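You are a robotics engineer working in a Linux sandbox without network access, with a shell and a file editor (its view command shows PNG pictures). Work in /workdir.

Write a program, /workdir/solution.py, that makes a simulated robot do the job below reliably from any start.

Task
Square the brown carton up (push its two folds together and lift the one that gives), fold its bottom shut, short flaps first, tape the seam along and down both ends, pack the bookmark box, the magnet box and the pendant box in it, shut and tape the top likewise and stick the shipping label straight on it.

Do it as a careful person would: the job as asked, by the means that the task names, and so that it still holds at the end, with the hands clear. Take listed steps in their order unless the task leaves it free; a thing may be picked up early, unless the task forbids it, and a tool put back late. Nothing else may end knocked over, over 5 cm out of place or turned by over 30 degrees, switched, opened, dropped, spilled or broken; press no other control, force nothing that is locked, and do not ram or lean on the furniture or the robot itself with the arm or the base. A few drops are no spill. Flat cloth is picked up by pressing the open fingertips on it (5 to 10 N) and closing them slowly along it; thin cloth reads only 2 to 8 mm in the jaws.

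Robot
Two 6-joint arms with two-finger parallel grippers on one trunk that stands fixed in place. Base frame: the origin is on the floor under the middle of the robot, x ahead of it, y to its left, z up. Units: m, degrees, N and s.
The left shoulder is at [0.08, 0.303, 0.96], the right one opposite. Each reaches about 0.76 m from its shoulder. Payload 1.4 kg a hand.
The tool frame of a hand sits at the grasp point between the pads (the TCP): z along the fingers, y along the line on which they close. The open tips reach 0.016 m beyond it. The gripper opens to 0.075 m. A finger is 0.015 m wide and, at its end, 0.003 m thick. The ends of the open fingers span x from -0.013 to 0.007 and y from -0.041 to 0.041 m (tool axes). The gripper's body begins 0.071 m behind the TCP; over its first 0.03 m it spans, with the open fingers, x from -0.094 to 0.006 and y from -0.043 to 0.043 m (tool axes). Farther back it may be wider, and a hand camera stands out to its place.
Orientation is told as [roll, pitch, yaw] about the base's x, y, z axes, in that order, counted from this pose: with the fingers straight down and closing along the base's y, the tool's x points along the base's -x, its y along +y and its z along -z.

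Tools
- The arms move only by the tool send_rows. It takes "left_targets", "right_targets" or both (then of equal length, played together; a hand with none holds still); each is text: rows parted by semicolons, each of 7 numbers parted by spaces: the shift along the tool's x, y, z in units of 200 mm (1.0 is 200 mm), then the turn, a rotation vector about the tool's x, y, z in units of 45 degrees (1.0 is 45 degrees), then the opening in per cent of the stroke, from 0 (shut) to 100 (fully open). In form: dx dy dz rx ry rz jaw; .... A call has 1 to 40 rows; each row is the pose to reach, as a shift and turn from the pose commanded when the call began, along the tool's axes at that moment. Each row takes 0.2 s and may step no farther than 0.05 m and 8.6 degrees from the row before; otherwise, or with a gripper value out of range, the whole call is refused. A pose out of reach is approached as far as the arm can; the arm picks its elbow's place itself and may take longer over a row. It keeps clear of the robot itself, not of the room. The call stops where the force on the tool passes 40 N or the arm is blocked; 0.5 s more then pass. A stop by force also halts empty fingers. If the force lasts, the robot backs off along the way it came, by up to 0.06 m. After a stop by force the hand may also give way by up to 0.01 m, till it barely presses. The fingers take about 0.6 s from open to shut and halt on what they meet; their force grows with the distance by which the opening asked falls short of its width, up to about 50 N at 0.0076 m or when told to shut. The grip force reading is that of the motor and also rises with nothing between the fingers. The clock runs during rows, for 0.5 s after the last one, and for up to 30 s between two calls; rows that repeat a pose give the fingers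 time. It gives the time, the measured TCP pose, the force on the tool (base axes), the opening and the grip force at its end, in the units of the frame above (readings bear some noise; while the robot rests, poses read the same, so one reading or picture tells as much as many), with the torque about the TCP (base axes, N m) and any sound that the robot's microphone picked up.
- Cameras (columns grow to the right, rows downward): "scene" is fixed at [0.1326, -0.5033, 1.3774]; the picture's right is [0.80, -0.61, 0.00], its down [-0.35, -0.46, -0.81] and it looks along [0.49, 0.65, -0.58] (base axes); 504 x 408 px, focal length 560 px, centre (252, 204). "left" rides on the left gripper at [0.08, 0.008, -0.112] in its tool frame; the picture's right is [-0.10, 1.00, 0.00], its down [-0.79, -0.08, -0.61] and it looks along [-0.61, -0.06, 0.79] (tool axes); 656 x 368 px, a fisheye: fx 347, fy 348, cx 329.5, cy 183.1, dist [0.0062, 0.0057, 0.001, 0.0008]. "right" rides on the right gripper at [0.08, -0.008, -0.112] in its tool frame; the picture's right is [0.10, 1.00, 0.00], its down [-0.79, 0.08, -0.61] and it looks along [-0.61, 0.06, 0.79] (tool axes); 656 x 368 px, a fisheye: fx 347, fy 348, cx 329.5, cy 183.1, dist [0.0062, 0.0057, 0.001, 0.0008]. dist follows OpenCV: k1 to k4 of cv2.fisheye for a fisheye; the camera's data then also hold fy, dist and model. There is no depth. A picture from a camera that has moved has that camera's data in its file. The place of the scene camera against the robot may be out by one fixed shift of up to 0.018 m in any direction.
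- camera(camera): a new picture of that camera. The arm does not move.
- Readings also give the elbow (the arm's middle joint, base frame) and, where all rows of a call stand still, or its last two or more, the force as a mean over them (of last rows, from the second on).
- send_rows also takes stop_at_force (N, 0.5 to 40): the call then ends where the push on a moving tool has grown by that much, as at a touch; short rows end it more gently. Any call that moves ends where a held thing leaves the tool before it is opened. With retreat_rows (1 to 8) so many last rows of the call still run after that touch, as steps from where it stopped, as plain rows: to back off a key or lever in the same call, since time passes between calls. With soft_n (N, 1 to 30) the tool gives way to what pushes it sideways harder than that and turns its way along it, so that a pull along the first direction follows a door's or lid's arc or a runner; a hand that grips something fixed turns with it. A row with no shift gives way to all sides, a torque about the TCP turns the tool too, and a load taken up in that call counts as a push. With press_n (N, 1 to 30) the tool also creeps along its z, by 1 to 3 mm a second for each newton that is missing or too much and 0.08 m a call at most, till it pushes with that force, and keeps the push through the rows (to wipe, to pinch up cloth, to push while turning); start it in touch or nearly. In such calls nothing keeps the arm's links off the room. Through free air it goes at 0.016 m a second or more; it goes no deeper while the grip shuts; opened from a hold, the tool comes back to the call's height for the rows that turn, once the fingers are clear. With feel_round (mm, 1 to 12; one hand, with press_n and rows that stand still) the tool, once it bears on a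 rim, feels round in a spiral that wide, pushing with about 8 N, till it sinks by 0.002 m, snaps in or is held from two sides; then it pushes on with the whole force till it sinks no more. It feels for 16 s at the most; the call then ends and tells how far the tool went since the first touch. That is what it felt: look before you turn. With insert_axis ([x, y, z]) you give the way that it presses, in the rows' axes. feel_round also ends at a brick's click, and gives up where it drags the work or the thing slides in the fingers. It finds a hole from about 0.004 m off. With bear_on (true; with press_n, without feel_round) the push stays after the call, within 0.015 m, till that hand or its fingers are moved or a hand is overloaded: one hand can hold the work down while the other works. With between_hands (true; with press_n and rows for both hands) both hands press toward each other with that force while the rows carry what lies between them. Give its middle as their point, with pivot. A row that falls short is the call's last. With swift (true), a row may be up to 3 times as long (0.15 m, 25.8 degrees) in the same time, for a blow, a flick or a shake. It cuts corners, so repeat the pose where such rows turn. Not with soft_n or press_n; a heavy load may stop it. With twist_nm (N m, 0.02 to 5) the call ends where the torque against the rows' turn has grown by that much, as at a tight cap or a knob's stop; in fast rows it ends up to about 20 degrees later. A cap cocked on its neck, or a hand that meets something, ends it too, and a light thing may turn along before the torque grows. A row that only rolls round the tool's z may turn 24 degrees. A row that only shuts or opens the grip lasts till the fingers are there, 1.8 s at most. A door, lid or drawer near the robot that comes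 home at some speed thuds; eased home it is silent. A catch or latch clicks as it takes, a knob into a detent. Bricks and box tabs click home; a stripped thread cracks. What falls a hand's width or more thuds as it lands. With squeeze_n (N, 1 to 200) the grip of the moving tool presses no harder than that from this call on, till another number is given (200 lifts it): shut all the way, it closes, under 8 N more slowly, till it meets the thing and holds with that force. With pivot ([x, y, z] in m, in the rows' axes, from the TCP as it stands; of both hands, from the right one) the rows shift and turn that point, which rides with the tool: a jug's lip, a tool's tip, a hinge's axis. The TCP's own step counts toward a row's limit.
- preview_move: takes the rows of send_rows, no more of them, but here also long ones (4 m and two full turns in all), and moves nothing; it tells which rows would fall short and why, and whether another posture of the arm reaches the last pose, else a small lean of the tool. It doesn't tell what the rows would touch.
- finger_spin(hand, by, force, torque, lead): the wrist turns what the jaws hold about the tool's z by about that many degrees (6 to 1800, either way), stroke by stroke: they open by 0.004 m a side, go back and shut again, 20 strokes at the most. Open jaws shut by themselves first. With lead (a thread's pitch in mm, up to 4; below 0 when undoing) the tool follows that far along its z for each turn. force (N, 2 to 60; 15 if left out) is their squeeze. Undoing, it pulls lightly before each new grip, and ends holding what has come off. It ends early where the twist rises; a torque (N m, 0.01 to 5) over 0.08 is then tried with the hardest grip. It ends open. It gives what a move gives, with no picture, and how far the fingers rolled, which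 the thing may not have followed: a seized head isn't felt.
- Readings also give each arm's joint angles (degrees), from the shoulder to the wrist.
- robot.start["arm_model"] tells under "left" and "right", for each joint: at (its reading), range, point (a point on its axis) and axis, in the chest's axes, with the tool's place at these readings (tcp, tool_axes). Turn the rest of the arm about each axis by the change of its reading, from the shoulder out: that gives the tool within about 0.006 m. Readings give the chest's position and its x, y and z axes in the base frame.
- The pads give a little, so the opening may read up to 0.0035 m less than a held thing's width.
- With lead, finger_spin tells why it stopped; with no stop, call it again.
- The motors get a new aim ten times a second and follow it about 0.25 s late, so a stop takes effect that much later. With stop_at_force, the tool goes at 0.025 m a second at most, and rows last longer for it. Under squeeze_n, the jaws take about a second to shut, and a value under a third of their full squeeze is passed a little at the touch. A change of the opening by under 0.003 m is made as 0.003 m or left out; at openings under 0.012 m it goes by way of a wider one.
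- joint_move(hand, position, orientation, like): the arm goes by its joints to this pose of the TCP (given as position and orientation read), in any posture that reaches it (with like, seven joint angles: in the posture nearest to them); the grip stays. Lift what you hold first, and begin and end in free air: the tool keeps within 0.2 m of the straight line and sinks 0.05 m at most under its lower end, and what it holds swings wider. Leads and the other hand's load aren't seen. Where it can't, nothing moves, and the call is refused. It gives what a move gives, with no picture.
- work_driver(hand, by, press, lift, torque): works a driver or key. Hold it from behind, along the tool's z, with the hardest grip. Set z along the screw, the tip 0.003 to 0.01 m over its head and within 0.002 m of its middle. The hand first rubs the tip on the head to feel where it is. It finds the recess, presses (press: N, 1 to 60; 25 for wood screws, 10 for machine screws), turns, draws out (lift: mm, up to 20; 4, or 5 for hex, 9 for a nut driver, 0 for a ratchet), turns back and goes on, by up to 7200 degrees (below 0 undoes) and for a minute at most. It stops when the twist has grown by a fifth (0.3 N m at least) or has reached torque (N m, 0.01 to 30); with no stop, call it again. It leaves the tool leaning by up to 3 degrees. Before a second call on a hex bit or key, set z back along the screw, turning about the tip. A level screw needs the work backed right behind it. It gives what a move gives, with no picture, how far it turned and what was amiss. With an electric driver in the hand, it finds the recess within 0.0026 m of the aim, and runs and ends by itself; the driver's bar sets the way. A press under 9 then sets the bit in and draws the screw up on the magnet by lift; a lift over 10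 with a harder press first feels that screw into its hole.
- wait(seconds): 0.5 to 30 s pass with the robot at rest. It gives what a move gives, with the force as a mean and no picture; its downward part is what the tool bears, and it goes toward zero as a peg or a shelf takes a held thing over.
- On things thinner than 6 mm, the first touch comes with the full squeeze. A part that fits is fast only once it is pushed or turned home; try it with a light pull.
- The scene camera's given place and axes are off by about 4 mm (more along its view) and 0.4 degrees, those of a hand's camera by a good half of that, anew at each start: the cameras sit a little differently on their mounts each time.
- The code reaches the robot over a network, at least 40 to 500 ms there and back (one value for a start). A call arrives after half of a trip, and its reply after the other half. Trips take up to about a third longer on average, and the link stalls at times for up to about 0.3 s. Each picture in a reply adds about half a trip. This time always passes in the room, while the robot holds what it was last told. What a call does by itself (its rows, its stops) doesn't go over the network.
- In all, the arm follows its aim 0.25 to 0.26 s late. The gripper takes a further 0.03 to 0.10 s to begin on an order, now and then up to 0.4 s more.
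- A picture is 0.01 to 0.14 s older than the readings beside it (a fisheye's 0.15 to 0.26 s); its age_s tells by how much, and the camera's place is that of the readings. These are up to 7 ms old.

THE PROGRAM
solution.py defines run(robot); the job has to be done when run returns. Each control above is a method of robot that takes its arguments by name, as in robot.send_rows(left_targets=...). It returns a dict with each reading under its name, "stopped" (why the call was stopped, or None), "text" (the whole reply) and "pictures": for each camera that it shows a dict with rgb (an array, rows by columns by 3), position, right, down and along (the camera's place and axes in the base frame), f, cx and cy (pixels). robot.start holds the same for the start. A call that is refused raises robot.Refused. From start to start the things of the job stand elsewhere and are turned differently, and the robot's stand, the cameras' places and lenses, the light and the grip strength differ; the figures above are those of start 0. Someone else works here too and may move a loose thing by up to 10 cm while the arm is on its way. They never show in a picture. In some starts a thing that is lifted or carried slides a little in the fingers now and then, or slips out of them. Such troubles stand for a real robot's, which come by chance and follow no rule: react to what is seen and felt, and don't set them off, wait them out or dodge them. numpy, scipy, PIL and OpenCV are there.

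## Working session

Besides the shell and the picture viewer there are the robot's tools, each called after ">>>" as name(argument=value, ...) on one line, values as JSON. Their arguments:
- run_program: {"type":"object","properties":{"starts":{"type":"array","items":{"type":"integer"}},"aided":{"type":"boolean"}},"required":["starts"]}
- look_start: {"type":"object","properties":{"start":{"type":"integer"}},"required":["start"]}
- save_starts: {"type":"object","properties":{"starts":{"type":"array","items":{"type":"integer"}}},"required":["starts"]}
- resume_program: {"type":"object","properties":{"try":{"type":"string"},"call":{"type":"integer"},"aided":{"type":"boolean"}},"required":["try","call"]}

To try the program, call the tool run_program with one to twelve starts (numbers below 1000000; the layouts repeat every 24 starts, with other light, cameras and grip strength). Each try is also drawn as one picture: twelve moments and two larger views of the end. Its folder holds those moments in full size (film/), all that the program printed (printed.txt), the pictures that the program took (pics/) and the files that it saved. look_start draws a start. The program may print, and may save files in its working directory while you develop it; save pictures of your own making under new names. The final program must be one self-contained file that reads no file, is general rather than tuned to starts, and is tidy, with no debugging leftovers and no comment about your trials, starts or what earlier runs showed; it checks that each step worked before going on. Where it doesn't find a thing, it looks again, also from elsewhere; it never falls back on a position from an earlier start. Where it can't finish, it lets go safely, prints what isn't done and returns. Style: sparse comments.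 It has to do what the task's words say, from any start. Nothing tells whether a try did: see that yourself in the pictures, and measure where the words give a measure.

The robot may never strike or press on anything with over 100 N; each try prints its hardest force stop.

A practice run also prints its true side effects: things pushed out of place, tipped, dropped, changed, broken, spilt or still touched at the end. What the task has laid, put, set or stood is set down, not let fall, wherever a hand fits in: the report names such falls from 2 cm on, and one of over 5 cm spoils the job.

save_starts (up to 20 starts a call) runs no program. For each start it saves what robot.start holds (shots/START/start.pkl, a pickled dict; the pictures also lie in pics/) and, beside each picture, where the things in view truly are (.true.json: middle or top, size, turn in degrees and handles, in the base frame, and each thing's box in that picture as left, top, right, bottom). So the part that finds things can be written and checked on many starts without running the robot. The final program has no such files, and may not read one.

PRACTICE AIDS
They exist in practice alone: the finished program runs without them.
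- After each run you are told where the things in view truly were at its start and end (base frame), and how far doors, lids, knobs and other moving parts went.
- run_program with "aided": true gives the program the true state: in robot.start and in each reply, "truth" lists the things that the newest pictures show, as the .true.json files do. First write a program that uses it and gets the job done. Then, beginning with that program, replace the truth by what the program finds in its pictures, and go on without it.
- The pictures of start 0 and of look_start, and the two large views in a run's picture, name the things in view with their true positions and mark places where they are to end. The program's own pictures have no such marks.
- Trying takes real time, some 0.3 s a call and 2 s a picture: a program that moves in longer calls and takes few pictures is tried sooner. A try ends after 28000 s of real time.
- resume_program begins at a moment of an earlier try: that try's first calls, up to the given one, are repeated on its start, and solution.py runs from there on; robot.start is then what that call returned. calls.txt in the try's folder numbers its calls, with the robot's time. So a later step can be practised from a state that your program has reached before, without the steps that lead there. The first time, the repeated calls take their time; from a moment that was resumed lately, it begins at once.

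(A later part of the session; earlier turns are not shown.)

```bash
cd /workdir && sed -n 1,290p src/m_job.py
```

```text
# ---------------------------------------------------------------- the carton

def both(function):
    return {h: function(h) for h in HANDS}


class Job(Gun):
    def choose_station(self):
        """The carton's place for folding, taping and packing."""
        fixed = self.blocks("carton", "gun", *BOXES)
        body = np.array([(x, y, 0.02, 0.001) for x in np.linspace(-HALF_L, HALF_L, 7) for y in np.linspace(-HALF_W, HALF_W, 5)])
        boxes = [lying(T, BOXES[name][1]) for name, T in self.boxes.items()]

        def score(C):
            deck, there = UPTURNED.height, placed(C, body)
            rooms = [room(h, on_short_flap(C, h, deck, 160, 4), on_long_flap(C, h, deck, 0, off=0.015)) for h in HANDS]
            rooms += [room("left", astride(C, deck + 0.08)), room("right", *packing_way(C, "bookmark", -7))]
            gun = placed(rolling(C, -0.126, 0.05, 80), GUN_BALLS)
            need = min(min(rooms) * 0.002, self.on_table(there), beside(there, fixed) - 0.02, beside(gun, fixed), 0.02)
            return need + 0.3 * min(beside(there, boxes) - 0.03, 0) - 0.02 * norm(C[:2, 3] - (0.43, -0.13))

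        spots = [flat_pose(x, y, yaw) for x in np.arange(0.42, 0.5, 0.01) for y in np.arange(-0.16, -0.065, 0.01) for yaw in (-89, -85)]
        self.station, value = first_good(spots, score, 1)
        if value < -0.03:
            raise Failed("there is no place to work on the carton")

    def plan_sliding(self):
        """A pose of the flat carton in which both hands get at its folds, and their poses for sliding it there."""
        C, fixed = self.carton, self.blocks("carton", "gun", *BOXES)

        def score(F):
            return min(self.slack(h, [before_fold(F, h, z) for z in (0.008, 0.05)], fixed) for h in HANDS)

        def press_for(hand, places):
            options = [on_flat(hand, along, across, pitch) for pitch in (8, 16) for across in (-0.03, -0.07) for along in places]
            return first_good(options, lambda press: self.slack(hand, [blend(C, F, s) @ press for s in (0, 0.5, 1)], fixed), 0.015)[0]

        if score(C) > 0.008:
            return C, {}
        F = first_good([blend(C, self.station @ pose((-0.03, 0.02, 0)), s) for s in (0.25, 0.4, 0.55, 0.7, 0.85, 1)], score, 0.02)[0]
        return F, {"left": press_for("left", (-0.04, 0.0)), "right": press_for("right", (0.19, 0.15))}

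    def plan_squaring(self, C):
        """Choose where the raised carton is bent over; returns the room that the squaring takes."""
        fixed, ahead = self.blocks("carton", "gun", *BOXES), self.station @ pose((0, 0.036, 0))
        leaning = np.array([(x, y, z, 0.005) for x, z in ((-0.2, 0.09), (-0.11, 0.01), (0, 0.01)) for y in (-0.12, 0, 0.12)])

        def score(D):
            right = [at_fold(D, "right", *fold_at(86))] + [on_ridge(D, a, 6) for a in (88, 134)]
            return min(self.slack("right", right, fixed), self.slack("left", leaving_fold(D), fixed), beside(placed(D, leaning), fixed),
                       *[self.slack(h, [on_end(D, h, -0.036, HALF_W, 25, off=0.025)], BODY) for h in HANDS])

        within = sorted((C @ pose((s, 0, 0)) for s in np.arange(0.05, 0.111, 0.02)), key=lambda D: gap(D, ahead)[0])
        D = self.bending = first_good([blend(D, ahead, s) for s in (0, 0.25, 0.5, 0.75, 1) for D in within], score, 0.012)[0]
        tube = D @ pose((0, -0.036, 0))
        return ([Block(blend(C, D, s), (HALF_L, FLAP_END - 0.005, 0.1)) for s in (0.5, 1)] + [Block(D, (0.13, 0.11, 0.1))]
                + [footprint(C, h, before_fold(C, h, 0.008)) for h in HANDS]
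                + [Block(blend(tube, self.station, s), (HALF_L + 0.012, HALF_W + 0.015, 0.1)) for s in (0, 0.25, 0.5, 0.75)])

    def make_room(self):
        for _ in range(4):
            self.choose_station()
            C, (F, presses) = self.carton, self.plan_sliding()
            keep_out = self.plan_squaring(F) + [Block(self.station, (HALF_L + 0.02, HALF_W + 0.025, 0.1))]
            for way in [blend(C, F, s) for s in (0.5, 1) if presses]:
                keep_out += [Block(way @ pose(FLAT_BULK[0]), FLAT_BULK[1])] + [footprint(way, h, way @ presses[h]) for h in HANDS]
            self.rest("left")
            if self.gun_home is None:
                self.locate_gun(self.gun @ TURNING)
                self.gun_home = self.gun
            self.gun_turned = self.gun_spot(keep_out)
            self.turn_gun(self.gun_turned)
            self.clear_table(keep_out)
            if self.find_flat_again() < 0.02:
                if not presses:
                    return
                self.drag(self.carton, F, presses, 6)
                self.carton = F
                self.find_flat_again()
                print("   slid", gap(C, F), gap(self.carton, F))  # DEBUG
        raise Failed("the flat carton does not come to lie within reach")

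    def find_flat_again(self):
        before, found = self.carton, []
        self.bulk, self.form, self.shear = FLAT_BULK, None, 88.0
        for h in HANDS:
            if apart(self.partner(h), arm_balls(h, at_fold(before, h, 0.075, 0.2), 0)) < 0.05:
                self.rest(other(h))
            near = at_fold(self.carton, h, 0.075 + 0.15 * MIRROR[h], 0.12)
            found.append(self.seek(lambda views: find_flat(views[-1:]), "flat carton", h, apply(self.carton, FLAT_BULK[0]),
                                   distances=(0.28, 0.36), near=near))
        self.carton = blend(*found, 0.5)
        return gap(before, self.carton)[0]

    def feel_table(self, poses):
        """How far above or below these poses each hand meets the table: as measured, and as commanded."""
        rig, found = self.rig, {}
        rig.move(speed=0.06, **{h: up(T, 0.012) for h, T in poses.items()})
        rig.move(speed=0.02, hold=1, **{h: up(T, 0.008) for h, T in poses.items()})
        first = both(lambda h: (rig.at[h][2, 3] - rig.cmd[h][2, 3], rig.force(h)[2]))
        for height in np.arange(0.007, -0.018, -0.0012):
            todo = [h for h in poses if h not in found]
            if not todo:
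                return found
            rig.move(hold=1, **{h: up(poses[h], height) for h in todo})
            for h in todo:
                lag, force = np.subtract((rig.at[h][2, 3] - rig.cmd[h][2, 3], rig.force(h)[2]), first[h])
                if lag > 0.0012 and force > 2 or force > 7:
                    found[h] = (rig.at[h][2, 3] - poses[h][2, 3], height)
        raise Failed("the table is not felt")

    def raise_fold(self, hardest, rise):
        """Push the folds together and lift the right one till the end walls stand; tells whether it gave."""
        rig, C, D, flat = self.rig, self.carton, self.bending, self.form is None
        first = 2 if flat else 90 - self.shear
        for h in HANDS:
            self.travel(h, before_fold(C, h, 0.05, first), jaw=0.0)
        seen = find_flat([rig.look("scene")]) if flat else None
        if seen is not None and gap(seen, C)[0] > 0.025:
            return False
        felt = self.feel_table({h: before_fold(C, h, 0, first) for h in HANDS[:1 + flat]})
        print("   felt", felt, None if seen is None else gap(seen, C))  # DEBUG
        C = C @ pose((-0.011, 0, 0))
        level = {"left": felt["left"][1] + 0.001, "right": felt["right"][0] + 0.0063 + rise if flat else 0.0}
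        crease = level["right"]

        def at_folds(F, angle, lifted=0.0, slack=0.0):
            along, height = fold_at(angle)
            return {"left": at_fold(F, "left", FOLD_A, level["left"] + lifted, lifted * 400),
                    "right": at_fold(F, "right", along + slack, level["right"] + height)}

        def clamp(*stages, speed=0.03):
            paths = both(lambda h: [])
            for angle, force, *rest in stages:
                F, lifted = rest or (C, 0)
                along, height = fold_at(angle)
                push, poses = unit(F[:3, 0] * (along + 0.11) + EZ * height) * force, at_folds(F, angle, lifted)
                for h, load in (("left", push * (1, 1, 0)), ("right", -push)):
                    paths[h].append(pushing(h, poses[h], (load, apply(poses[h], (0.007, 0, 0.016)))))
            stop = rig.move(speed=speed, hold=2, **paths)
            st(rig, str(stages[-1][:2])); rig.look("scene"); print("      ", angles())  # DEBUG
            return stop, norm(apply(rig.at["left"], TIP) - apply(rig.at["right"], TIP))

        for slack in (0.025, 0.023):
            rig.move(speed=0.03, hold=1, **at_folds(C, first, slack=slack))
            level["right"] = crease - (rig.at["right"][2, 3] - rig.cmd["right"][2, 3])
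        clamp((first, 0))
        if flat:
            stop, span = clamp((2, 7))
            for force in np.linspace(8, hardest, 5):
                stop = stop or clamp((8, force))[0]
            if not stop:
                stop, shorter = clamp((14, 17), (20, 12), (30, 9), (35, 7), speed=0.05)
            if stop or shorter > span - 0.008:
                clamp((8, 6), (2, 3), speed=0.05)
                rig.move(**both(lambda h: [before_fold(self.carton, h, z) for z in (0.01, 0.05)]))
                self.set_carton(self.carton, TUBE)
                return False
        clamp(*[stage for stage in ((40, 6), (50, 5), (60, 4), (70, 3), (80, 3), (86, 3)) if stage[0] > first], speed=0.06)
        clamp((86, 1.5, C, 0.012))
        clamp(*[(86, 2.5, blend(C, D, s), 0.012) for s in (0.25, 0.5, 0.75, 1)], speed=0.05)
        rig.move(right=[on_ridge(D, 88, 4), on_ridge(D, 97, 6)], speed=0.04, hold=2)
        rig.move(left=leaving_fold(D))
        self.set_carton(D, TUBE)
        return True

    def bend_over(self, seconds):
        """Bend the walls' creases well past square, so that they spring back to it."""
        rig, C = self.rig, self.carton
        rig.move(right=[on_ridge(C, a, 6) for a in (105, 115, 125, 134)], speed=0.05)
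        rig.wait(seconds)
        rig.move(right=[on_ridge(C, a, 3) for a in (125, 115, 105)] + [on_ridge(C, 95, 0), up(on_ridge(C, 92, 0), 0.04)], speed=0.05)

    def square(self):
        for hardest, rise in ((26, 0), (26, 0.0015), (22, -0.001), (26, 0.0025), (28, 0), (26, 0.001)):
            if self.raise_fold(hardest, rise):
                self.bend_over(20)
            if self.form is TUBE:
                self.measure("right", "left")
                if self.shear < 12:
                    return
            if self.shear > 78 and self.find_flat_again() > 0.02:
                self.make_room()
        raise Failed("the carton does not square up")

    def hinge(self, keys, force, weight):
        """Take the carton between two fingertips and lead them through keys of (frame, across, height, pitch)."""
        def eased(key):
            options = [(*key[:3], key[3] + more) for more in sorted(range(-20, 25, 4), key=abs)]
            key, value = first_good(options, lambda k: min(self.slack(h, [on_end(k[0], h, *k[1:], off=0.025)], BODY) for h in HANDS), 0.008)
            if value < 0:
                raise Failed("the carton stands out of reach")
            return key

        keys = [eased(key) for key in keys]
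        rig, first, last = self.rig, keys[0], keys[-1]
        print("   pitches", [k[3] for k in keys])  # DEBUG
        for h in HANDS:
            self.travel(h, on_end(first[0], h, *first[1:], off=0.025), jaw=0.0)
        rig.move(speed=0.04, hold=2, **both(lambda h: [on_end(first[0], h, *first[1:], off=0.002), on_end(first[0], h, *first[1:], force)]))
        if len(keys) > 6: rig.move(speed=0.06, hold=2, **both(lambda h: [on_end(key[0], h, *key[1:], force, 0, weight) for key in keys[1:5]])); rig.look("scene"); report(self); keys = keys[4:]  # DEBUG
        stop = rig.move(speed=0.06, hold=2, **both(lambda h: [on_end(key[0], h, *key[1:], force, 0, weight) for key in keys[1:-1]]))
        rig.move(speed=0.03, hold=1, **both(lambda h: on_end(last[0], h, *last[1:], force / 3)))
        rig.move(speed=0.05, **both(lambda h: [on_end(last[0], h, *last[1:], off=off) for off in (0.003, 0.03)]))
        return stop

    def stand_up(self):
        """Lift the tube off-centre, so that it swings bottom up, and set it on its top flaps."""
        keys = ((0, HALF_W, 30), (0, 0.13, 30), (0.1, 0.17, 30), (0.3, 0.195, 28), (0.5, 0.2, 25), (1, 0.19, 20), (1, 0.174, 20), (1, 0.168, 20))
        for force in (7, 6, 8, 5):
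            # The right fingertip grips a little higher, so that the squeeze works against the creases' spring.
            start, end = self.carton @ pose((0.0027, -0.036, 0), rot(EY, -2)), self.station @ flat_pose(0, 0, 2, 0)
            self.hinge([(blend(start, end, s), 0, height, pitch) for s, height, pitch in keys], force, 1.2)
            self.recognise(TALL, TUBE)
            if self.form is TALL:
                return self.settle()
            self.measure(*HANDS)
        raise Failed("the carton does not stand up")

    def rack(self):
        """Squeeze the standing tube back into square."""
        shear = self.shear
        E = self.carton @ flat_pose(0, 0, -shear / 2, 0)
        for h in HANDS:
            self.travel(h, racking(E, h, shear, off=0.025), jaw=0.0)
        for keys in (((shear, 0), (shear, 2), (0, 4)), ((0, 0), (0, 0, 0.03))):
            self.rig.move(speed=0.03, hold=4, **both(lambda h: [racking(E, h, *key) for key in keys]))
            st(self.rig, "racked"); self.rig.look("scene"); report(self)  # DEBUG
        self.carton = E

    def astray(self):
        off = gap(self.carton, self.station)
        return off[0] > 0.02 or off[1] > 6

    def settle(self):
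        """Measure the carton, and bring it back into square and to its station if need be."""
        for _ in range(6):
            found = self.measure(*HANDS)
            if self.form is TALL and self.shear > 11:
                self.rack()
                continue
            if not self.astray():
                return found
            height, lift = (0.085, 0.0) if self.form in (OPEN, SHUT, AJAR[SHUT]) else (0.16, 0.01)
            keys = ((self.carton, 0), (self.carton, lift), (self.station, lift), (self.station, 0), (self.station, 0))
            self.hinge([(C, 0, height + z, 20) for C, z in keys], 7, 1.2 if lift else 0)
            self.carton = self.station
        raise Failed("the carton does not stay in its place")

    def fold_short_flaps(self, deck, seconds):
        """Both together, far past level, so that they spring back to it."""
        rig, C = self.rig, self.carton
        for h in HANDS:
            self.travel(h, on_short_flap(C, h, deck, 0, off=0.025), jaw=0.0)
        rig.move(speed=0.05, **both(lambda h: on_short_flap(C, h, deck, 0, off=0.003)))
        way = [(a, 1.5) for a in range(15, 121, 15)] + [(135, 3), (150, 4), (160, 4)]
        rig.move(speed=0.04, hold=1, **both(lambda h: [on_short_flap(C, h, deck, *key) for key in way]))
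        rig.wait(seconds)
        st(rig, "short"); rig.look("scene"); print("      ", angles())  # DEBUG
        rig.move(speed=0.05, **both(lambda h: [on_short_flap(C, h, deck, a) for a in range(150, 40, -15)]
                                    + [up(on_short_flap(C, h, deck, 45, off=0.02), 0.04)]))

    def fold_long_flaps(self, deck, drift):
        """Both together, following the carton's drift toward the robot; returns the angle up to which the fingers had them."""
        rig, C = self.rig, self.carton

        def at(hand, angle, force=0.0):
            return on_long_flap(C @ pose((0, -drift * angle / 90, 0)), hand, deck, angle, force)

        for h in ("right", "left"):
            self.travel(h, up(on_long_flap(C, h, deck, 0, off=0.015), 0.035), jaw=0.0)
        rig.move(speed=0.05, **both(lambda h: [on_long_flap(C, h, deck, 0, off=off) for off in (0.015, 0.002)]))
        marks = np.arange(-10, 105, 1.0)
        tips = [np.array([apply(at(h, a), TIP) for a in marks]) for h in HANDS]
        angle, peak, forces = 0.0, 0.0, vec(3, 3)
        for _ in range(26):
            goal = min(angle + (9 if 20 < angle < 50 else 12), 93)
            if rig.move(speed=0.05, hold=1, **{h: at(h, goal, force) for h, force in zip(HANDS, forces)}):
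                break
            each = marks[[np.linalg.norm(way - apply(rig.at[h], TIP), axis=1).argmin() for h, way in zip(HANDS, tips)]]
            rig.look("scene"); print(f"     goal {goal:.0f} F {forces.round(1)}", each, angles())  # DEBUG
            peak, lags = max(peak, forces.mean()), goal - each - 3
            forces = np.clip(forces + 0.2 * lags + 0.12 * lags.mean(), 2, 11)
            if forces.mean() < peak / 2 - 0.5 or angle > 55 and forces[1] > forces[0] + 2:
                angle = min(angle, 70)
                break
            angle = each.min()
            if angle > 84:
                break
        if angle > 78:
```

```bash
cd /workdir && sed -n 290,540p src/m_job.py
```

```text
        if angle > 78:
            rig.wait(8)
        back = [a for a in (75, 60, 45, 30, 15) if 35 < a < angle] + [min(angle, 35)]
        rig.move(speed=0.06, **both(lambda h: [at(h, a) for a in back] + [up(on_long_flap(C, h, deck, back[-1], off=0.015), 0.04)]))
        return angle

    def shut(self, form, angle=0.0):
        """Fold the flaps of one face; the short ones are passed over once the long ones stand at an angle."""
        for seconds, drift in ((20, 0.003), (30, 0.008), (30, 0.004), (30, 0.011), (30, 0.0)):
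            if angle < 20:
                self.fold_short_flaps(form.height, seconds)
            last = self.fold_long_flaps(form.height, drift)
            angle = max(angle, last)
            self.set_carton(self.carton, AJAR[form])
            if last <= 78:
                self.bulk = ((0, 0, form.half[2] + 0.037), form.half + (0, 0, 0.037))
            self.measure(*HANDS)
            if last > 78 and not self.astray():
                return
            self.settle()
        raise Failed("the flaps do not fold down")

    def tape_lies(self, found, hand, line, side, need):
        """Whether tape covers a line on the carton; looks more closely if the pictures at hand don't show it."""
        if any(tape_share(view, C, *line) > need for view, C in found):
            return True
        points, views = apply(self.carton, chain(*line[:2], 6)), []
        for _ in range(2):
            views += self.view_from(hand, points.mean(0), (0.24, 0.32), (55, 90) if side[2] else (25, 50),
                                    avoid=views, show=points, side=side)
            if views and tape_share(views[-1], self.carton, *line) > need:
                return True
        return False

    def tails_lie(self, found):
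        return all(self.tape_lies([(view, C)], view.name, tail_line(self.form, view.name), -inward(C, view.name), 0.6)
                   for view, C in found)

    def seam_lies(self, found, deck):
        return self.tape_lies(found, "right", seam_line(deck), EZ, 0.85)

    def seal(self, form):
        for attempt in range(4):
            if attempt or self.form is not form:
                self.tape(form)
            if self.form is form or self.seam_lies(self.settle(), form.height):
                self.set_carton(self.carton, form)
                found = self.settle()
                if self.seam_lies(found, form.height) and self.tails_lie(found):
                    return
            elif attempt % 2:
                self.shut(form, 45)
        raise Failed("the tape does not stay on the seam")

    def turn_over(self):
        """Lift the carton off-centre twice: it swings onto its far side, and from there onto its bottom."""
        S = self.station
        for _ in range(5):
            C = self.carton
            if self.form is UPTURNED:
                self.hinge([(C, -0.055, 0.115, 25), (C, -0.05, 0.145, 25), (C, -0.04, 0.175, 25), (C, -0.03, 0.192, 25),
                            (S, 0.022, 0.192, 25), (S, 0.03, 0.17, 25), (S, 0.0255, 0.14, 25), (S, 0.0255, 0.129, 25)], 5, 1.2)
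            else:
                self.hinge([(C, -0.009, 0.0725, 32), (C, -0.009, 0.1, 32), (C, -0.005, 0.125, 32), (C, 0, 0.145, 30),
                            (S, -0.012, 0.145, 18), (S, -0.006, 0.105, 18), (S, -0.006, 0.093, 18)], 5, 1.2)
            self.recognise(UPTURNED, LYING, OPEN)
            if self.form is OPEN:
                return self.settle()
            self.measure(*HANDS)
        raise Failed("the carton does not turn over")

    def recognise(self, *forms):
        """Tell from its outline and its tape which way up the carton stands near its station."""
        half = np.max([form.half for form in forms], 0) + (0.012, 0.03, 0.005)

        def guess(form):
            merit, fits = 0, [find_carton(view, form, near) for view in views]
            for view, (C, _, share) in zip(views, fits):
                lines = [tail_line(form, view.name)] if form in TAILS else []
                merit += share + sum(tape_marks(view, C, *line) @ (2, -1) / 15 for line in lines)
            print("   merit", round(merit, 2))  # DEBUG
            return merit, blend(fits[0][0], fits[1][0], 0.5), form

        found = self.station
        for _ in range(2):
            self.carton = near = found
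            self.form, self.bulk = forms[0], ((0, 0, half[2]), half)
            views = [self.view_carton(h, lambda views: views[-1]) for h in ("right", "left")]
            _, found, form = highest(map(guess, forms))
            if gap(near, found)[0] < 0.04:
                break
        self.set_carton(found, form)
        report(self)  # DEBUG

    def label_grasp(self, C):
        """How the left hand can peel the label off and lay it on a carton at C, and with how much room."""
        blocks = self.blocks("label", "carton") + [Block(up(C, SHUT.half[2]), SHUT.half + 0.003)]

        def score(grasp):
            return min(self.slack("left", peeling(self.label, *grasp), blocks, LABEL_JAW),
                       self.slack("left", laying(C, *grasp[:2]), self.blocks("carton")))

        return first_good([(side, twist, pitch, roll) for twist in (0, -12, 12, -24, 24) for side in (-1, 1)
                           for pitch, roll in ((30, 0), (30, 8), (30, -8), (24, 0))], score, 0.01)

    def take_label(self):
        """Peel the label off its feeder; returns the poses for laying it."""
        rig, first = self.rig, None
        for _ in range(5):
            old = self.label
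            self.label = self.seek(lambda views: find_label(views, old[:3, 3]), "label", "left", apply(old, (0, 0, FEEDER_TOP)),
                                   distances=(0.2, 0.26), near=up(peeling(old, *self.label_grasp(self.carton)[0])[2], 0.06))
            grasp, value = self.label_grasp(self.carton)
            if gap(old, self.label)[0] > 0.025 or value < -0.004:
                continue
            self.travel("left", peeling(self.label, *grasp)[0], jaw=LABEL_JAW)
            close = fit_label([self.snapshot("left")], self.label)
            print("   label", grasp, value, None if close is None else (inv(self.label) @ close)[:3, 3])  # DEBUG
            if close is None or gap(close, self.label)[0] > 0.02:
                continue
            # A label that is part way out droops, and is gripped deeper.
            first = close if first is None else first
            way = peeling(close @ pose(EX * np.clip((inv(close) @ first)[0, 3] / 2, 0, 0.02)), *grasp)
            rig.move(left=way[1:3], speed=0.04, hold=2)
            rig.play({"left": [(way[2], 0.0)] * 7}, squeeze_n=200)
            st(rig, "shut", ["left"]); self.snapshot("left")  # DEBUG
            rig.move(left=way[3:], speed=0.04)
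            if fit_label([self.snapshot("left")], close, (12, 8, 5, 3)) is None:
                return laying(self.carton, *grasp[:2])
        raise Failed("the label cannot be taken")

    def lay_label(self):
        rig, C, way = self.rig, self.carton, self.take_label()
        R = first_good([end_axes(C, "right", 25, pitch) for pitch in (8, 16, 24)],
                       lambda R: room("right", *[tip_at(apply(C, LABEL_PLACE + (x, -0.02, 0.07)), R) for x in (-0.04, 0.14)]), 4)[0]

        def dab(along, across, height, force=0.0):
            point = apply(C, LABEL_PLACE + (along, across, height))
            return pushing("right", tip_at(point, R), (-EZ * force, point))

        self.travel("right", dab(0.14, 0, 0.07), jaw=0.0)
        self.load["left"] = np.array([(x, 0, z, 0.025) for x in (-0.02, 0.02) for z in (0.03, 0.07, 0.1)])
        self.travel("left", way[0])
        self.load["left"] = None
        rig.move(left=way[1:4], speed=0.03, hold=2)
        rig.move(right=[dab(0.03, 0, 0.025), dab(0.03, 0, 0.003), dab(0.03, 0, 0, 5)], speed=0.05, hold=2)
        rig.release("left", 0.008)
        rig.move(left=way[4:], speed=0.04)
        self.rest("left")
        dabs = [dab(0.03, 0, 0.01)]
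        for along, across in ((0, 0), (-0.04, 0.02), (-0.04, -0.02), (0, -0.02), (0.042, -0.02), (0.042, 0.02), (0, 0.02)):
            dabs += [dab(along, across, 0.008), dab(along, across, 0, 6), dab(along, across, 0, 6), dab(along, across, 0.008)]
        rig.move(right=dabs + [dab(0.08, 0, 0.06)], speed=0.05)

    def label_place(self):
        """Where the carton leaves the left hand room for the label."""
        blocks = self.blocks("carton")
        rim = np.array([(x, y, 0.03, 0.001) for x in np.linspace(-HALF_L, HALF_L, 9) for y in np.linspace(-HALF_W, HALF_W, 7)])

        def score(C):
            hands = [self.slack(h, [on_end(C, h, 0, 0.085, 20, off=0.03)], blocks) for h in HANDS]
            need = 1.0 if C is self.carton else min(beside(placed(C, rim), blocks), self.on_table(placed(C, rim)) + 0.025, *hands)
            return min(need, self.label_grasp(C)[1]) if need > 0 else -0.5

        moves = sorted(itertools.product((0, 0.04, 0.08, 0.11, 0.14), (0, 0.03, -0.03), (0, 10, -10, 20, -20)),
                       key=lambda m: math.hypot(m[0], m[1], m[2] * 0.003))
        return first_good([self.carton] + [self.station @ flat_pose(*m, 0) for m in moves], score, 0.012)[0]

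    def stick_label(self):
        for _ in range(3):
            place = self.label_place()
            if place is not self.carton:
                self.station = place
                self.settle()
            self.rest("right")
            self.measure("left")
            self.lay_label()
            middle, views = apply(self.carton, LABEL_PLACE), []
            for _ in range(2):
                views += self.view_from("right", middle, elevations=(65, 90), avoid=views)
                if views and white_at(views[-1], middle):
                    return
        raise Failed("the label does not stay on the carton")

    def recover(self):
        """Find the thing that has slipped from the fingers."""
        hand, name = self.carried[:2]
        below = self.rig.at[hand][:3, 3] * (1, 1, 0) + EZ * TABLE
        self.load[hand], self.carried = None, None
        self.back_off()
        self.rest(other(hand))
        if name == "gun":
            self.gun = self.hunt(find_gun, "tape gun", below)
        elif not (self.form is OPEN and self.lies_inside(name)):
            self.boxes[name] = self.hunt(lambda views: find_box(views, name), name + " box", below)

    def attempt(self, step):
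        for _ in range(4):
            try:
                return step()
            except Slipped:
                print("  SLIPPED", self.carried and self.carried[1], self.rig.at["right"][:3, 3])  # DEBUG
                self.recover()
        raise Failed("things keep slipping from the fingers")

    def let_go(self):
        self.back_off()
        if self.carried and self.carried[1] == "gun":
            self.put_gun(self.carried[2])
        elif self.carried:
            self.set_down(*self.carried)
        self.rest("right", "left")

    def steps(self):
        yield "finding the things", self.survey
        yield "making room", self.make_room
        yield "squaring the carton up", self.square
        yield "standing it bottom up", self.stand_up
        yield "shutting its bottom", lambda: self.shut(UPTURNED)
        yield "taping its bottom", lambda: self.seal(UPTURNED)
        yield "turning it over", self.turn_over
        for name in BOXES:
            yield f"packing the {name} box", lambda name=name: self.pack(name)
        yield "shutting its top", lambda: (self.settle(), self.shut(SHUT))
        yield "taping its top", lambda: self.seal(SHUT)
        yield "putting the tape gun back", lambda: self.turn_gun(self.gun_home)
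        yield "sticking the label on", self.stick_label
        yield "clearing the hands", lambda: self.rest("right", "left")


def run(robot):
    job = Job(robot)
    steps = list(job.steps())
    try:
        while steps:
            job.attempt(steps[0][1])
            steps.pop(0)
    except Exception as reason:
        print(f"Stopped: {reason}. Not done: {', '.join(name for name, _ in steps)}.")
        try:
            job.let_go()
        except Exception as reason:
            print(f"The hands are not clear: {reason}.")
```

```bash
cd /workdir && cat src/l_gun.py
```

```text
# ---------------------------------------------------------------- the tape gun

GUN_JAW = 0.05
END, TAIL = HALF_L + 0.008, 0.052


class Gun(Boxes):
    def gun_spot(self, keep_out):
        """A place and a turn in which the gun can be set down with one grasp and taken with the other."""
        blocks, home = self.blocks("gun"), self.gun_home
        spots = [flat_pose(home[0, 3] + x, home[1, 3] + y, yaw) for x in np.arange(-0.2, 0.081, 0.02)
                 for y in np.arange(-0.12, 0.061, 0.02) for yaw in range(40, 111, 7)]

        def score(G):
            balls = placed(G, GUN_BALLS)
            holds = [up(G @ grasp, z) for grasp in (TURNING, WORKING) for z in (0, 0.08)]
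            return min(room("right", *holds) * 0.002, beside(balls, blocks + keep_out), self.on_table(balls[6:]) - 0.029, 0.022
                       ) - 0.03 * abs(G[1, 3] - home[1, 3]) - 0.01 * abs(G[0, 3] - home[0, 3])

        G, value = first_good(spots, score, 1)
        if value < 0:
            raise Failed("there is no room to turn the tape gun")
        return G

    def locate_gun(self, H):
        old = self.gun
        self.gun = self.inspect(lambda views: find_gun(views, old[:3, 3]), "tape gun", "right", H,
                                apply(old, (-0.04, -0.01, 0.045)), STROKE)

    def can_grasp(self, G, grasp):
        return G[2, 2] > 0 and self.slack("right", [G @ grasp, up(G @ grasp, 0.06)], self.blocks("gun"), GUN_JAW) > 0.004

    def take_gun(self, grasp):
        """Tells whether the gun is in the hand, which then stands a little above its place."""
        rig = self.rig
        self.locate_gun(self.gun @ grasp)
        G = self.gun
        if not self.can_grasp(G, grasp):
            return False
        self.travel("right", up(G @ grasp, 0.06), jaw=GUN_JAW)
        if not rig.move(right=up(G @ grasp, 0.002), speed=0.05, hold=1, options=GENTLY):
            if 0.017 < rig.grip("right", 200) < 0.026:
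                self.gun, self.carried = None, ("right", "gun", G, grasp)
                self.load["right"] = placed(inv(grasp), GUN_BALLS)
                rig.move(right=[bearing_gun(up(G, z), grasp) for z in (0.003, 0.04)], speed=0.05, hold=1)
                return True
        rig.release("right", GUN_JAW)
        rig.move(right=up(G @ grasp, 0.08))
        return False

    def put_gun(self, G):
        rig, grasp = self.rig, self.carried[-1]
        self.travel("right", bearing_gun(up(G, 0.04), grasp))
        rig.move(right=[bearing_gun(up(G, 0.002), grasp), up(G @ grasp, 0.002)], speed=0.04, hold=1)
        rig.release("right", GUN_JAW)
        self.gun, self.load["right"], self.carried = G, None, None
        rig.move(right=up(rig.cmd["right"], 0.08))

    def turn_gun(self, G):
        """Bring the gun to this pose on the table, in stages if no one grasp does it, and see that it lies there."""
        def stage(now):
            turn = wrap(heading(now[:3, 0]) - heading(G[:3, 0]))
            holds = [grasp for grasp in GUN_GRASPS if self.can_grasp(now, grasp)]
            goals = [G @ flat_pose(0, 0, turn * s, 0) for s in (0, 0.25, 0.5, 0.75)]
            return next(((goal, grasp) for goal in goals for grasp in holds if self.can_grasp(goal, grasp)), None)

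        for _ in range(8):
            if self.gun[2, 2] < 0:
                self.right_gun()
                continue
            off, plan = gap(self.gun, G), stage(self.gun)
            if off[0] < 0.02 and off[1] < 7:
                return
            if plan is None:
                self.drag_gun(lambda S: self.on_table(S[:3, 3]) > 0.08 and stage(S), lambda S: gap(S, G)[0] < off[0] - 0.08)
            elif self.take_gun(plan[1]):
                self.put_gun(plan[0])
                self.locate_gun(self.gun @ plan[1])
        raise Failed("the tape gun cannot be moved")

    def drag_gun(self, *tests):
        face = OVERTURNED if self.gun[2, 2] < 0 else np.eye(4)
        before, balls = self.gun @ face, placed(face, GUN_BALLS)
        plan = next(filter(None, (self.drag_plan(before, HUB, balls, self.blocks("gun"), test) for test in tests)), None)
        if plan is None:
            raise Failed("the tape gun lies out of reach")
        hand, press, goal = plan
        self.locate_gun(before @ press)
        if gap(before, self.gun @ face)[0] < 0.02:
            self.drag(self.gun @ face, goal, {hand: press}, 11)
            self.gun = goal @ face
            self.locate_gun(goal @ press)

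    def plan_righting(self):
        """The hand's poses for lifting the overturned gun and for laying it down, and the place for that."""
        G, blocks, middle = self.gun, self.blocks("gun"), apply(self.station, (0.3, -0.05, 0))
        goals = [flat_pose(*middle[:2] + (x, y), yaw) for yaw in sorted(range(-120, 240, 30), key=lambda yaw: abs(yaw - 50))
                 for x in (0.1, 0.05, 0.15, 0) for y in (0, -0.05, 0.05, -0.1)]
        goals = [S for S in goals if min(beside(placed(S, GUN_BALLS), blocks), self.on_table(placed(S, GUN_BALLS[6:])) - 0.03) > 0.02]

        def fits(way):
            return self.slack("right", [up(T, z) for T in way for z in (0, 0.04)], blocks, GUN_JAW) > 0.006

        tilts = (0, 25, -25, 50, -50)
        for turn, pull, low, high, side in itertools.product((0, -35, 35, -70, 70), (0, 0.5, 1), tilts, tilts, (1, -1)):
            A, B = by_handle(G, 0, side, low), by_handle(G @ flat_pose(0, 0, turn, 0), 90, side, high)
            B[:2, 3] = A[:2, 3] + pull * (middle - A[:3, 3])[:2]
            rising = [A, up(blend(A, B, 0.4), 0.08), B]
            for S, last in itertools.product(goals, (0, 25, -25)) if fits(rising) else ():
                sinking = [by_handle(S, angle, -side, tilt) for angle, tilt in np.linspace((60, 30 - high), (0, last), 5)]
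                if fits(sinking):
                    print("   righting", err(G, None), err(S, None), pull, low, high, side, last)  # DEBUG
                    return rising, sinking, S
        return None

    def right_gun(self):
        """Lift the overturned gun loosely by its handle's end, so that it swings nose down, and lay it on its other side."""
        self.locate_gun(by_handle(self.gun_turned, 0, 1, 0))
        if self.gun[2, 2] > 0:
            return
        plan, far = self.plan_righting(), gap(self.gun @ OVERTURNED, rest_pose("right"))[0]
        if plan is None:
            return self.drag_gun(lambda S: self.on_table(S[:3, 3]) > 0.08 and gap(S, rest_pose("right"))[0] < far - 0.04)
        rig, (rising, sinking, goal) = self.rig, plan
        self.travel("right", up(rising[0], 0.05), jaw=GUN_JAW)
        if not rig.move(right=rising[0], speed=0.05, hold=1, options=GENTLY) and 0.017 < rig.grip("right", 9) < 0.026:
            grasp = inv(upended(goal, 60)) @ sinking[0]
            self.gun, self.carried, self.load["right"] = None, ("right", "gun", goal, grasp), placed(inv(grasp), GUN_BALLS)
            rig.move(right=rising[1:] + [up(rising[-1], 0.04)], speed=0.05, hold=5)
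            rig.grip("right", 200)
            self.travel("right", bearing_gun(up(upended(goal, 60), 0.04), grasp))
            rig.move(right=sinking[0], speed=0.04)
            rig.grip("right", 9)
            rig.move(right=sinking[1:], speed=0.05, hold=1)
            self.gun, self.carried, self.load["right"] = goal, None, None
        rig.release("right", GUN_JAW)
        rig.move(right=up(rig.cmd["right"], 0.05))
        self.locate_gun(rig.cmd["right"])

    def hold_gun(self):
        for _ in range(4):
            if not self.can_grasp(self.gun, WORKING):
                self.turn_gun(self.gun_turned)
            if self.take_gun(WORKING):
                return
        raise Failed("the tape gun cannot be taken")

    def steadying_for(self, C, deck):
        """The gun's lean for the left end wall, and two poses for the left hand clear of it: one waiting, one holding."""
        sweeps, blocks = {}, self.blocks("carton")
        for lean in (56, 62, 68, 74, 80, 86):
            guns = [rolling(C, a, deck + z, lean) for a, z in ((-0.1, 0.012), (-0.13, 0), (-0.125, -TAIL), (-0.14, -TAIL))]
            body = np.vstack([placed(G, GUN_BALLS) for G in guns])
            if min(self.slack("right", [G @ WORKING for G in guns], blocks, 0.022), beside(body, blocks)) > 0.006:
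                sweeps[lean] = np.vstack([body] + [arm_balls("right", self.rig.corrected("right", G @ WORKING, -1), 0.022) for G in guns])
        if not sweeps:
            raise Failed("the tape gun does not reach the carton's left end")
        top, dice = [Block(up(C, deck / 2), (0.114, 0.079, deck / 2))], np.random.default_rng(0)
        low, high = vec(-0.06, -0.055, -70, 35, -120), vec(0.05, -0.03, 20, 80, 60)

        def score(style):
            poses = [steadying(C, deck + z, style) for z in (0, 0.025)]
            worst = min(room("left", *poses) * 0.001 - 0.01, beside(arm_balls("left", poses[0], 0), top) - 0.004)
            if worst < 0:
                return worst - 0.1, 0
            balls = arm_balls("left", self.rig.corrected("left", up(poses[0], 0.01), -1), 0)
            return max((min(apart(balls, sweep), 0.05) - 0.0003 * abs(lean - 68), lean) for lean, sweep in sweeps.items())

        style = max(dice.uniform(low, high, (200, 5)), key=score)
        best = score(style)
        for size in np.geomspace(0.1, 0.02, 150):
            trial = np.clip(style + (high - low) * dice.normal(0, size, 5), low, high)
            style, best = max((style, best), (trial, score(trial)), key=lambda pair: pair[1])
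        print("   steadying", best, style)  # DEBUG
        if best[0] < 0.003:
            raise Failed("the left hand cannot steady the carton")
        waits = [arm_frames("left", vec(a, b, 85, 55, 90, 0))[-1] for a in (10, 0, -8, -15) for b in (-10, -25)]
        aside = first_good(waits, lambda T: self.slack("left", [T], blocks, partner=sweeps[best[1]]), 0.04)[0]
        return best[1], aside, style

    def roller(self):
        return apply(inv(self.carton) @ self.rig.at["right"] @ inv(WORKING), ROLLER)

    def roll(self, *keys):
        """Lead the gun through keys of taping(); tells whether that ran out tape in one piece."""
        rig, rig.heard = self.rig, ""
        stop = rig.move(right=[taping(self.carton, *key) for key in keys], speed=0.04, turn=20, hold=1)
        print("     roll", (self.roller() * 1000).round(), (rig.force("right") + EZ * 4.7) @ self.carton[:3, :3], rig.heard)  # DEBUG
        return not stop and "rip" in rig.heard and "snap" not in rig.heard

    def meet_wall(self, along, height, lean, force, turn=0.0):
        """Press the roller on an end wall; returns where it meets it and whether the tape was heard to take."""
        takes = False
        for _ in range(3):
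            takes |= self.roll((along, height, lean, force, 0 if along > 0 else 180, turn))
            before, along = along, self.roller()[0]
            if abs(along - before) < 0.004:
                break
        return along, takes

    def first_half(self, deck, C):
        """Up the right end wall and along the seam, while the left hand keeps the flaps down."""
        rig, axle = self.rig, deck + 0.012
        self.travel("right", taping(C, END + 0.04, deck - TAIL + 0.01, 0))
        self.travel("left", astride(C, deck + 0.08), jaw=STROKE)
        rig.move(left=astride(C, deck + 0.02), speed=0.05)
        rig.move(left=[astride(C, deck + 0.005), astride(C, deck, 13)], speed=0.04, hold=1, jaw=0.044)
        for turn, lean in ((0, 0), (6, -4), (-6, -4), (0, -8), (11, -6), (-11, -6)):
            self.roll((END + 0.012, deck - TAIL, lean, 0, 0, turn))
            wall, good = self.meet_wall(END, deck - TAIL, lean, 6, turn)
            if good:
                break
        self.carton = C @ pose((wall - END, 0, 0))
        good = good and self.roll((END, deck - 0.005, lean, 6, 0, turn), (END - 0.002, axle + 0.002, lean / 2, 4.5, 15, turn / 2),
                                  (0.1, axle + 0.002, 0, 5, 70))
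        if good and self.roller()[0] > 0.104:
            self.roll((0.106, axle + 0.016, 0), (0.098, axle + 0.012, 0), (0.098, axle, 0, 5))
        good = (good and self.roller()[0] < 0.105 and self.roll((0.09, axle, 0, 9), (0.01, axle, 0, 10))
                and abs(self.roller()[2] - axle + 0.004) < 0.016)
        if not good:
            along, _, height = self.roller()
            self.roll((along + 0.012, height + 0.005, 0), (along + 0.02, deck + 0.1, 0))
        rig.move(left=[astride(C, deck + 0.005), astride(C, deck + 0.05, along=-0.11)], speed=0.08)
        return good

    def second_half(self, deck, C, lean, aside, style):
        """On along the seam and down the left end wall, where the left hand steadies the carton."""
        rig, axle = self.rig, deck + 0.012
        self.bulk = ((0, 0, deck / 2), (HALF_L, HALF_W, deck / 2))
        self.travel("left", aside, jaw=0.0)
        good = self.roll((-0.04, axle, lean * 0.15, 9), (-0.075, axle, lean * 0.5, 8), (-0.09, axle, lean, 7))
        if good:
            level = min(deck, self.roller()[2] - 0.008)
            self.travel("left", steadying(C, deck + 0.025, style))
            rig.move(left=[steadying(C, deck + 0.002, style), steadying(C, deck, style, 12)], speed=0.04, hold=1)
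            for wide in (0.008, 0.018):
                self.roll((-0.11, axle, lean, 6), (-END - wide, level + 0.007, lean, 4), (-END - wide / 2, level - 0.013, lean, 2, 180))
                wall = self.meet_wall(-END, level - 0.017, lean, 5)[0]
                if self.roller()[2] < level - 0.003:
                    break
            good = self.roller()[2] < level - 0.003 and self.roll((wall, level - TAIL, lean, 5.5, 180))
            self.roll((wall - 0.016, self.roller()[2], lean))
            rig.move(left=[steadying(C, deck + 0.002, style), steadying(C, deck + 0.018, style)], speed=0.06)
            self.travel("left", aside)
        self.roll((-0.138, max(self.roller()[2], deck - 0.01), lean), (-0.128, deck + 0.03, lean * 0.8),
                  (-0.1, deck + 0.075, lean * 0.5), (-0.05, deck + 0.105, lean * 0.2))
        return good

    def tape(self, form):
        """One strip from wall to wall, torn off as the gun leaves; the carton takes the form only if that is whole."""
        self.hold_gun()
        C, deck = self.carton, form.height
        self.measure("left")
        if gap(C, self.carton)[0] < 0.02 and gap(C, self.carton)[1] < 7:
            self.carton = C
            plan = self.steadying_for(C, deck)
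            good = self.first_half(deck, C) and self.second_half(deck, C, *plan)
            self.rig.look("scene"); print("   taped", good, angles())  # DEBUG
            self.set_carton(self.carton, form if good else AJAR[form])
        self.put_gun(self.gun_turned)
```

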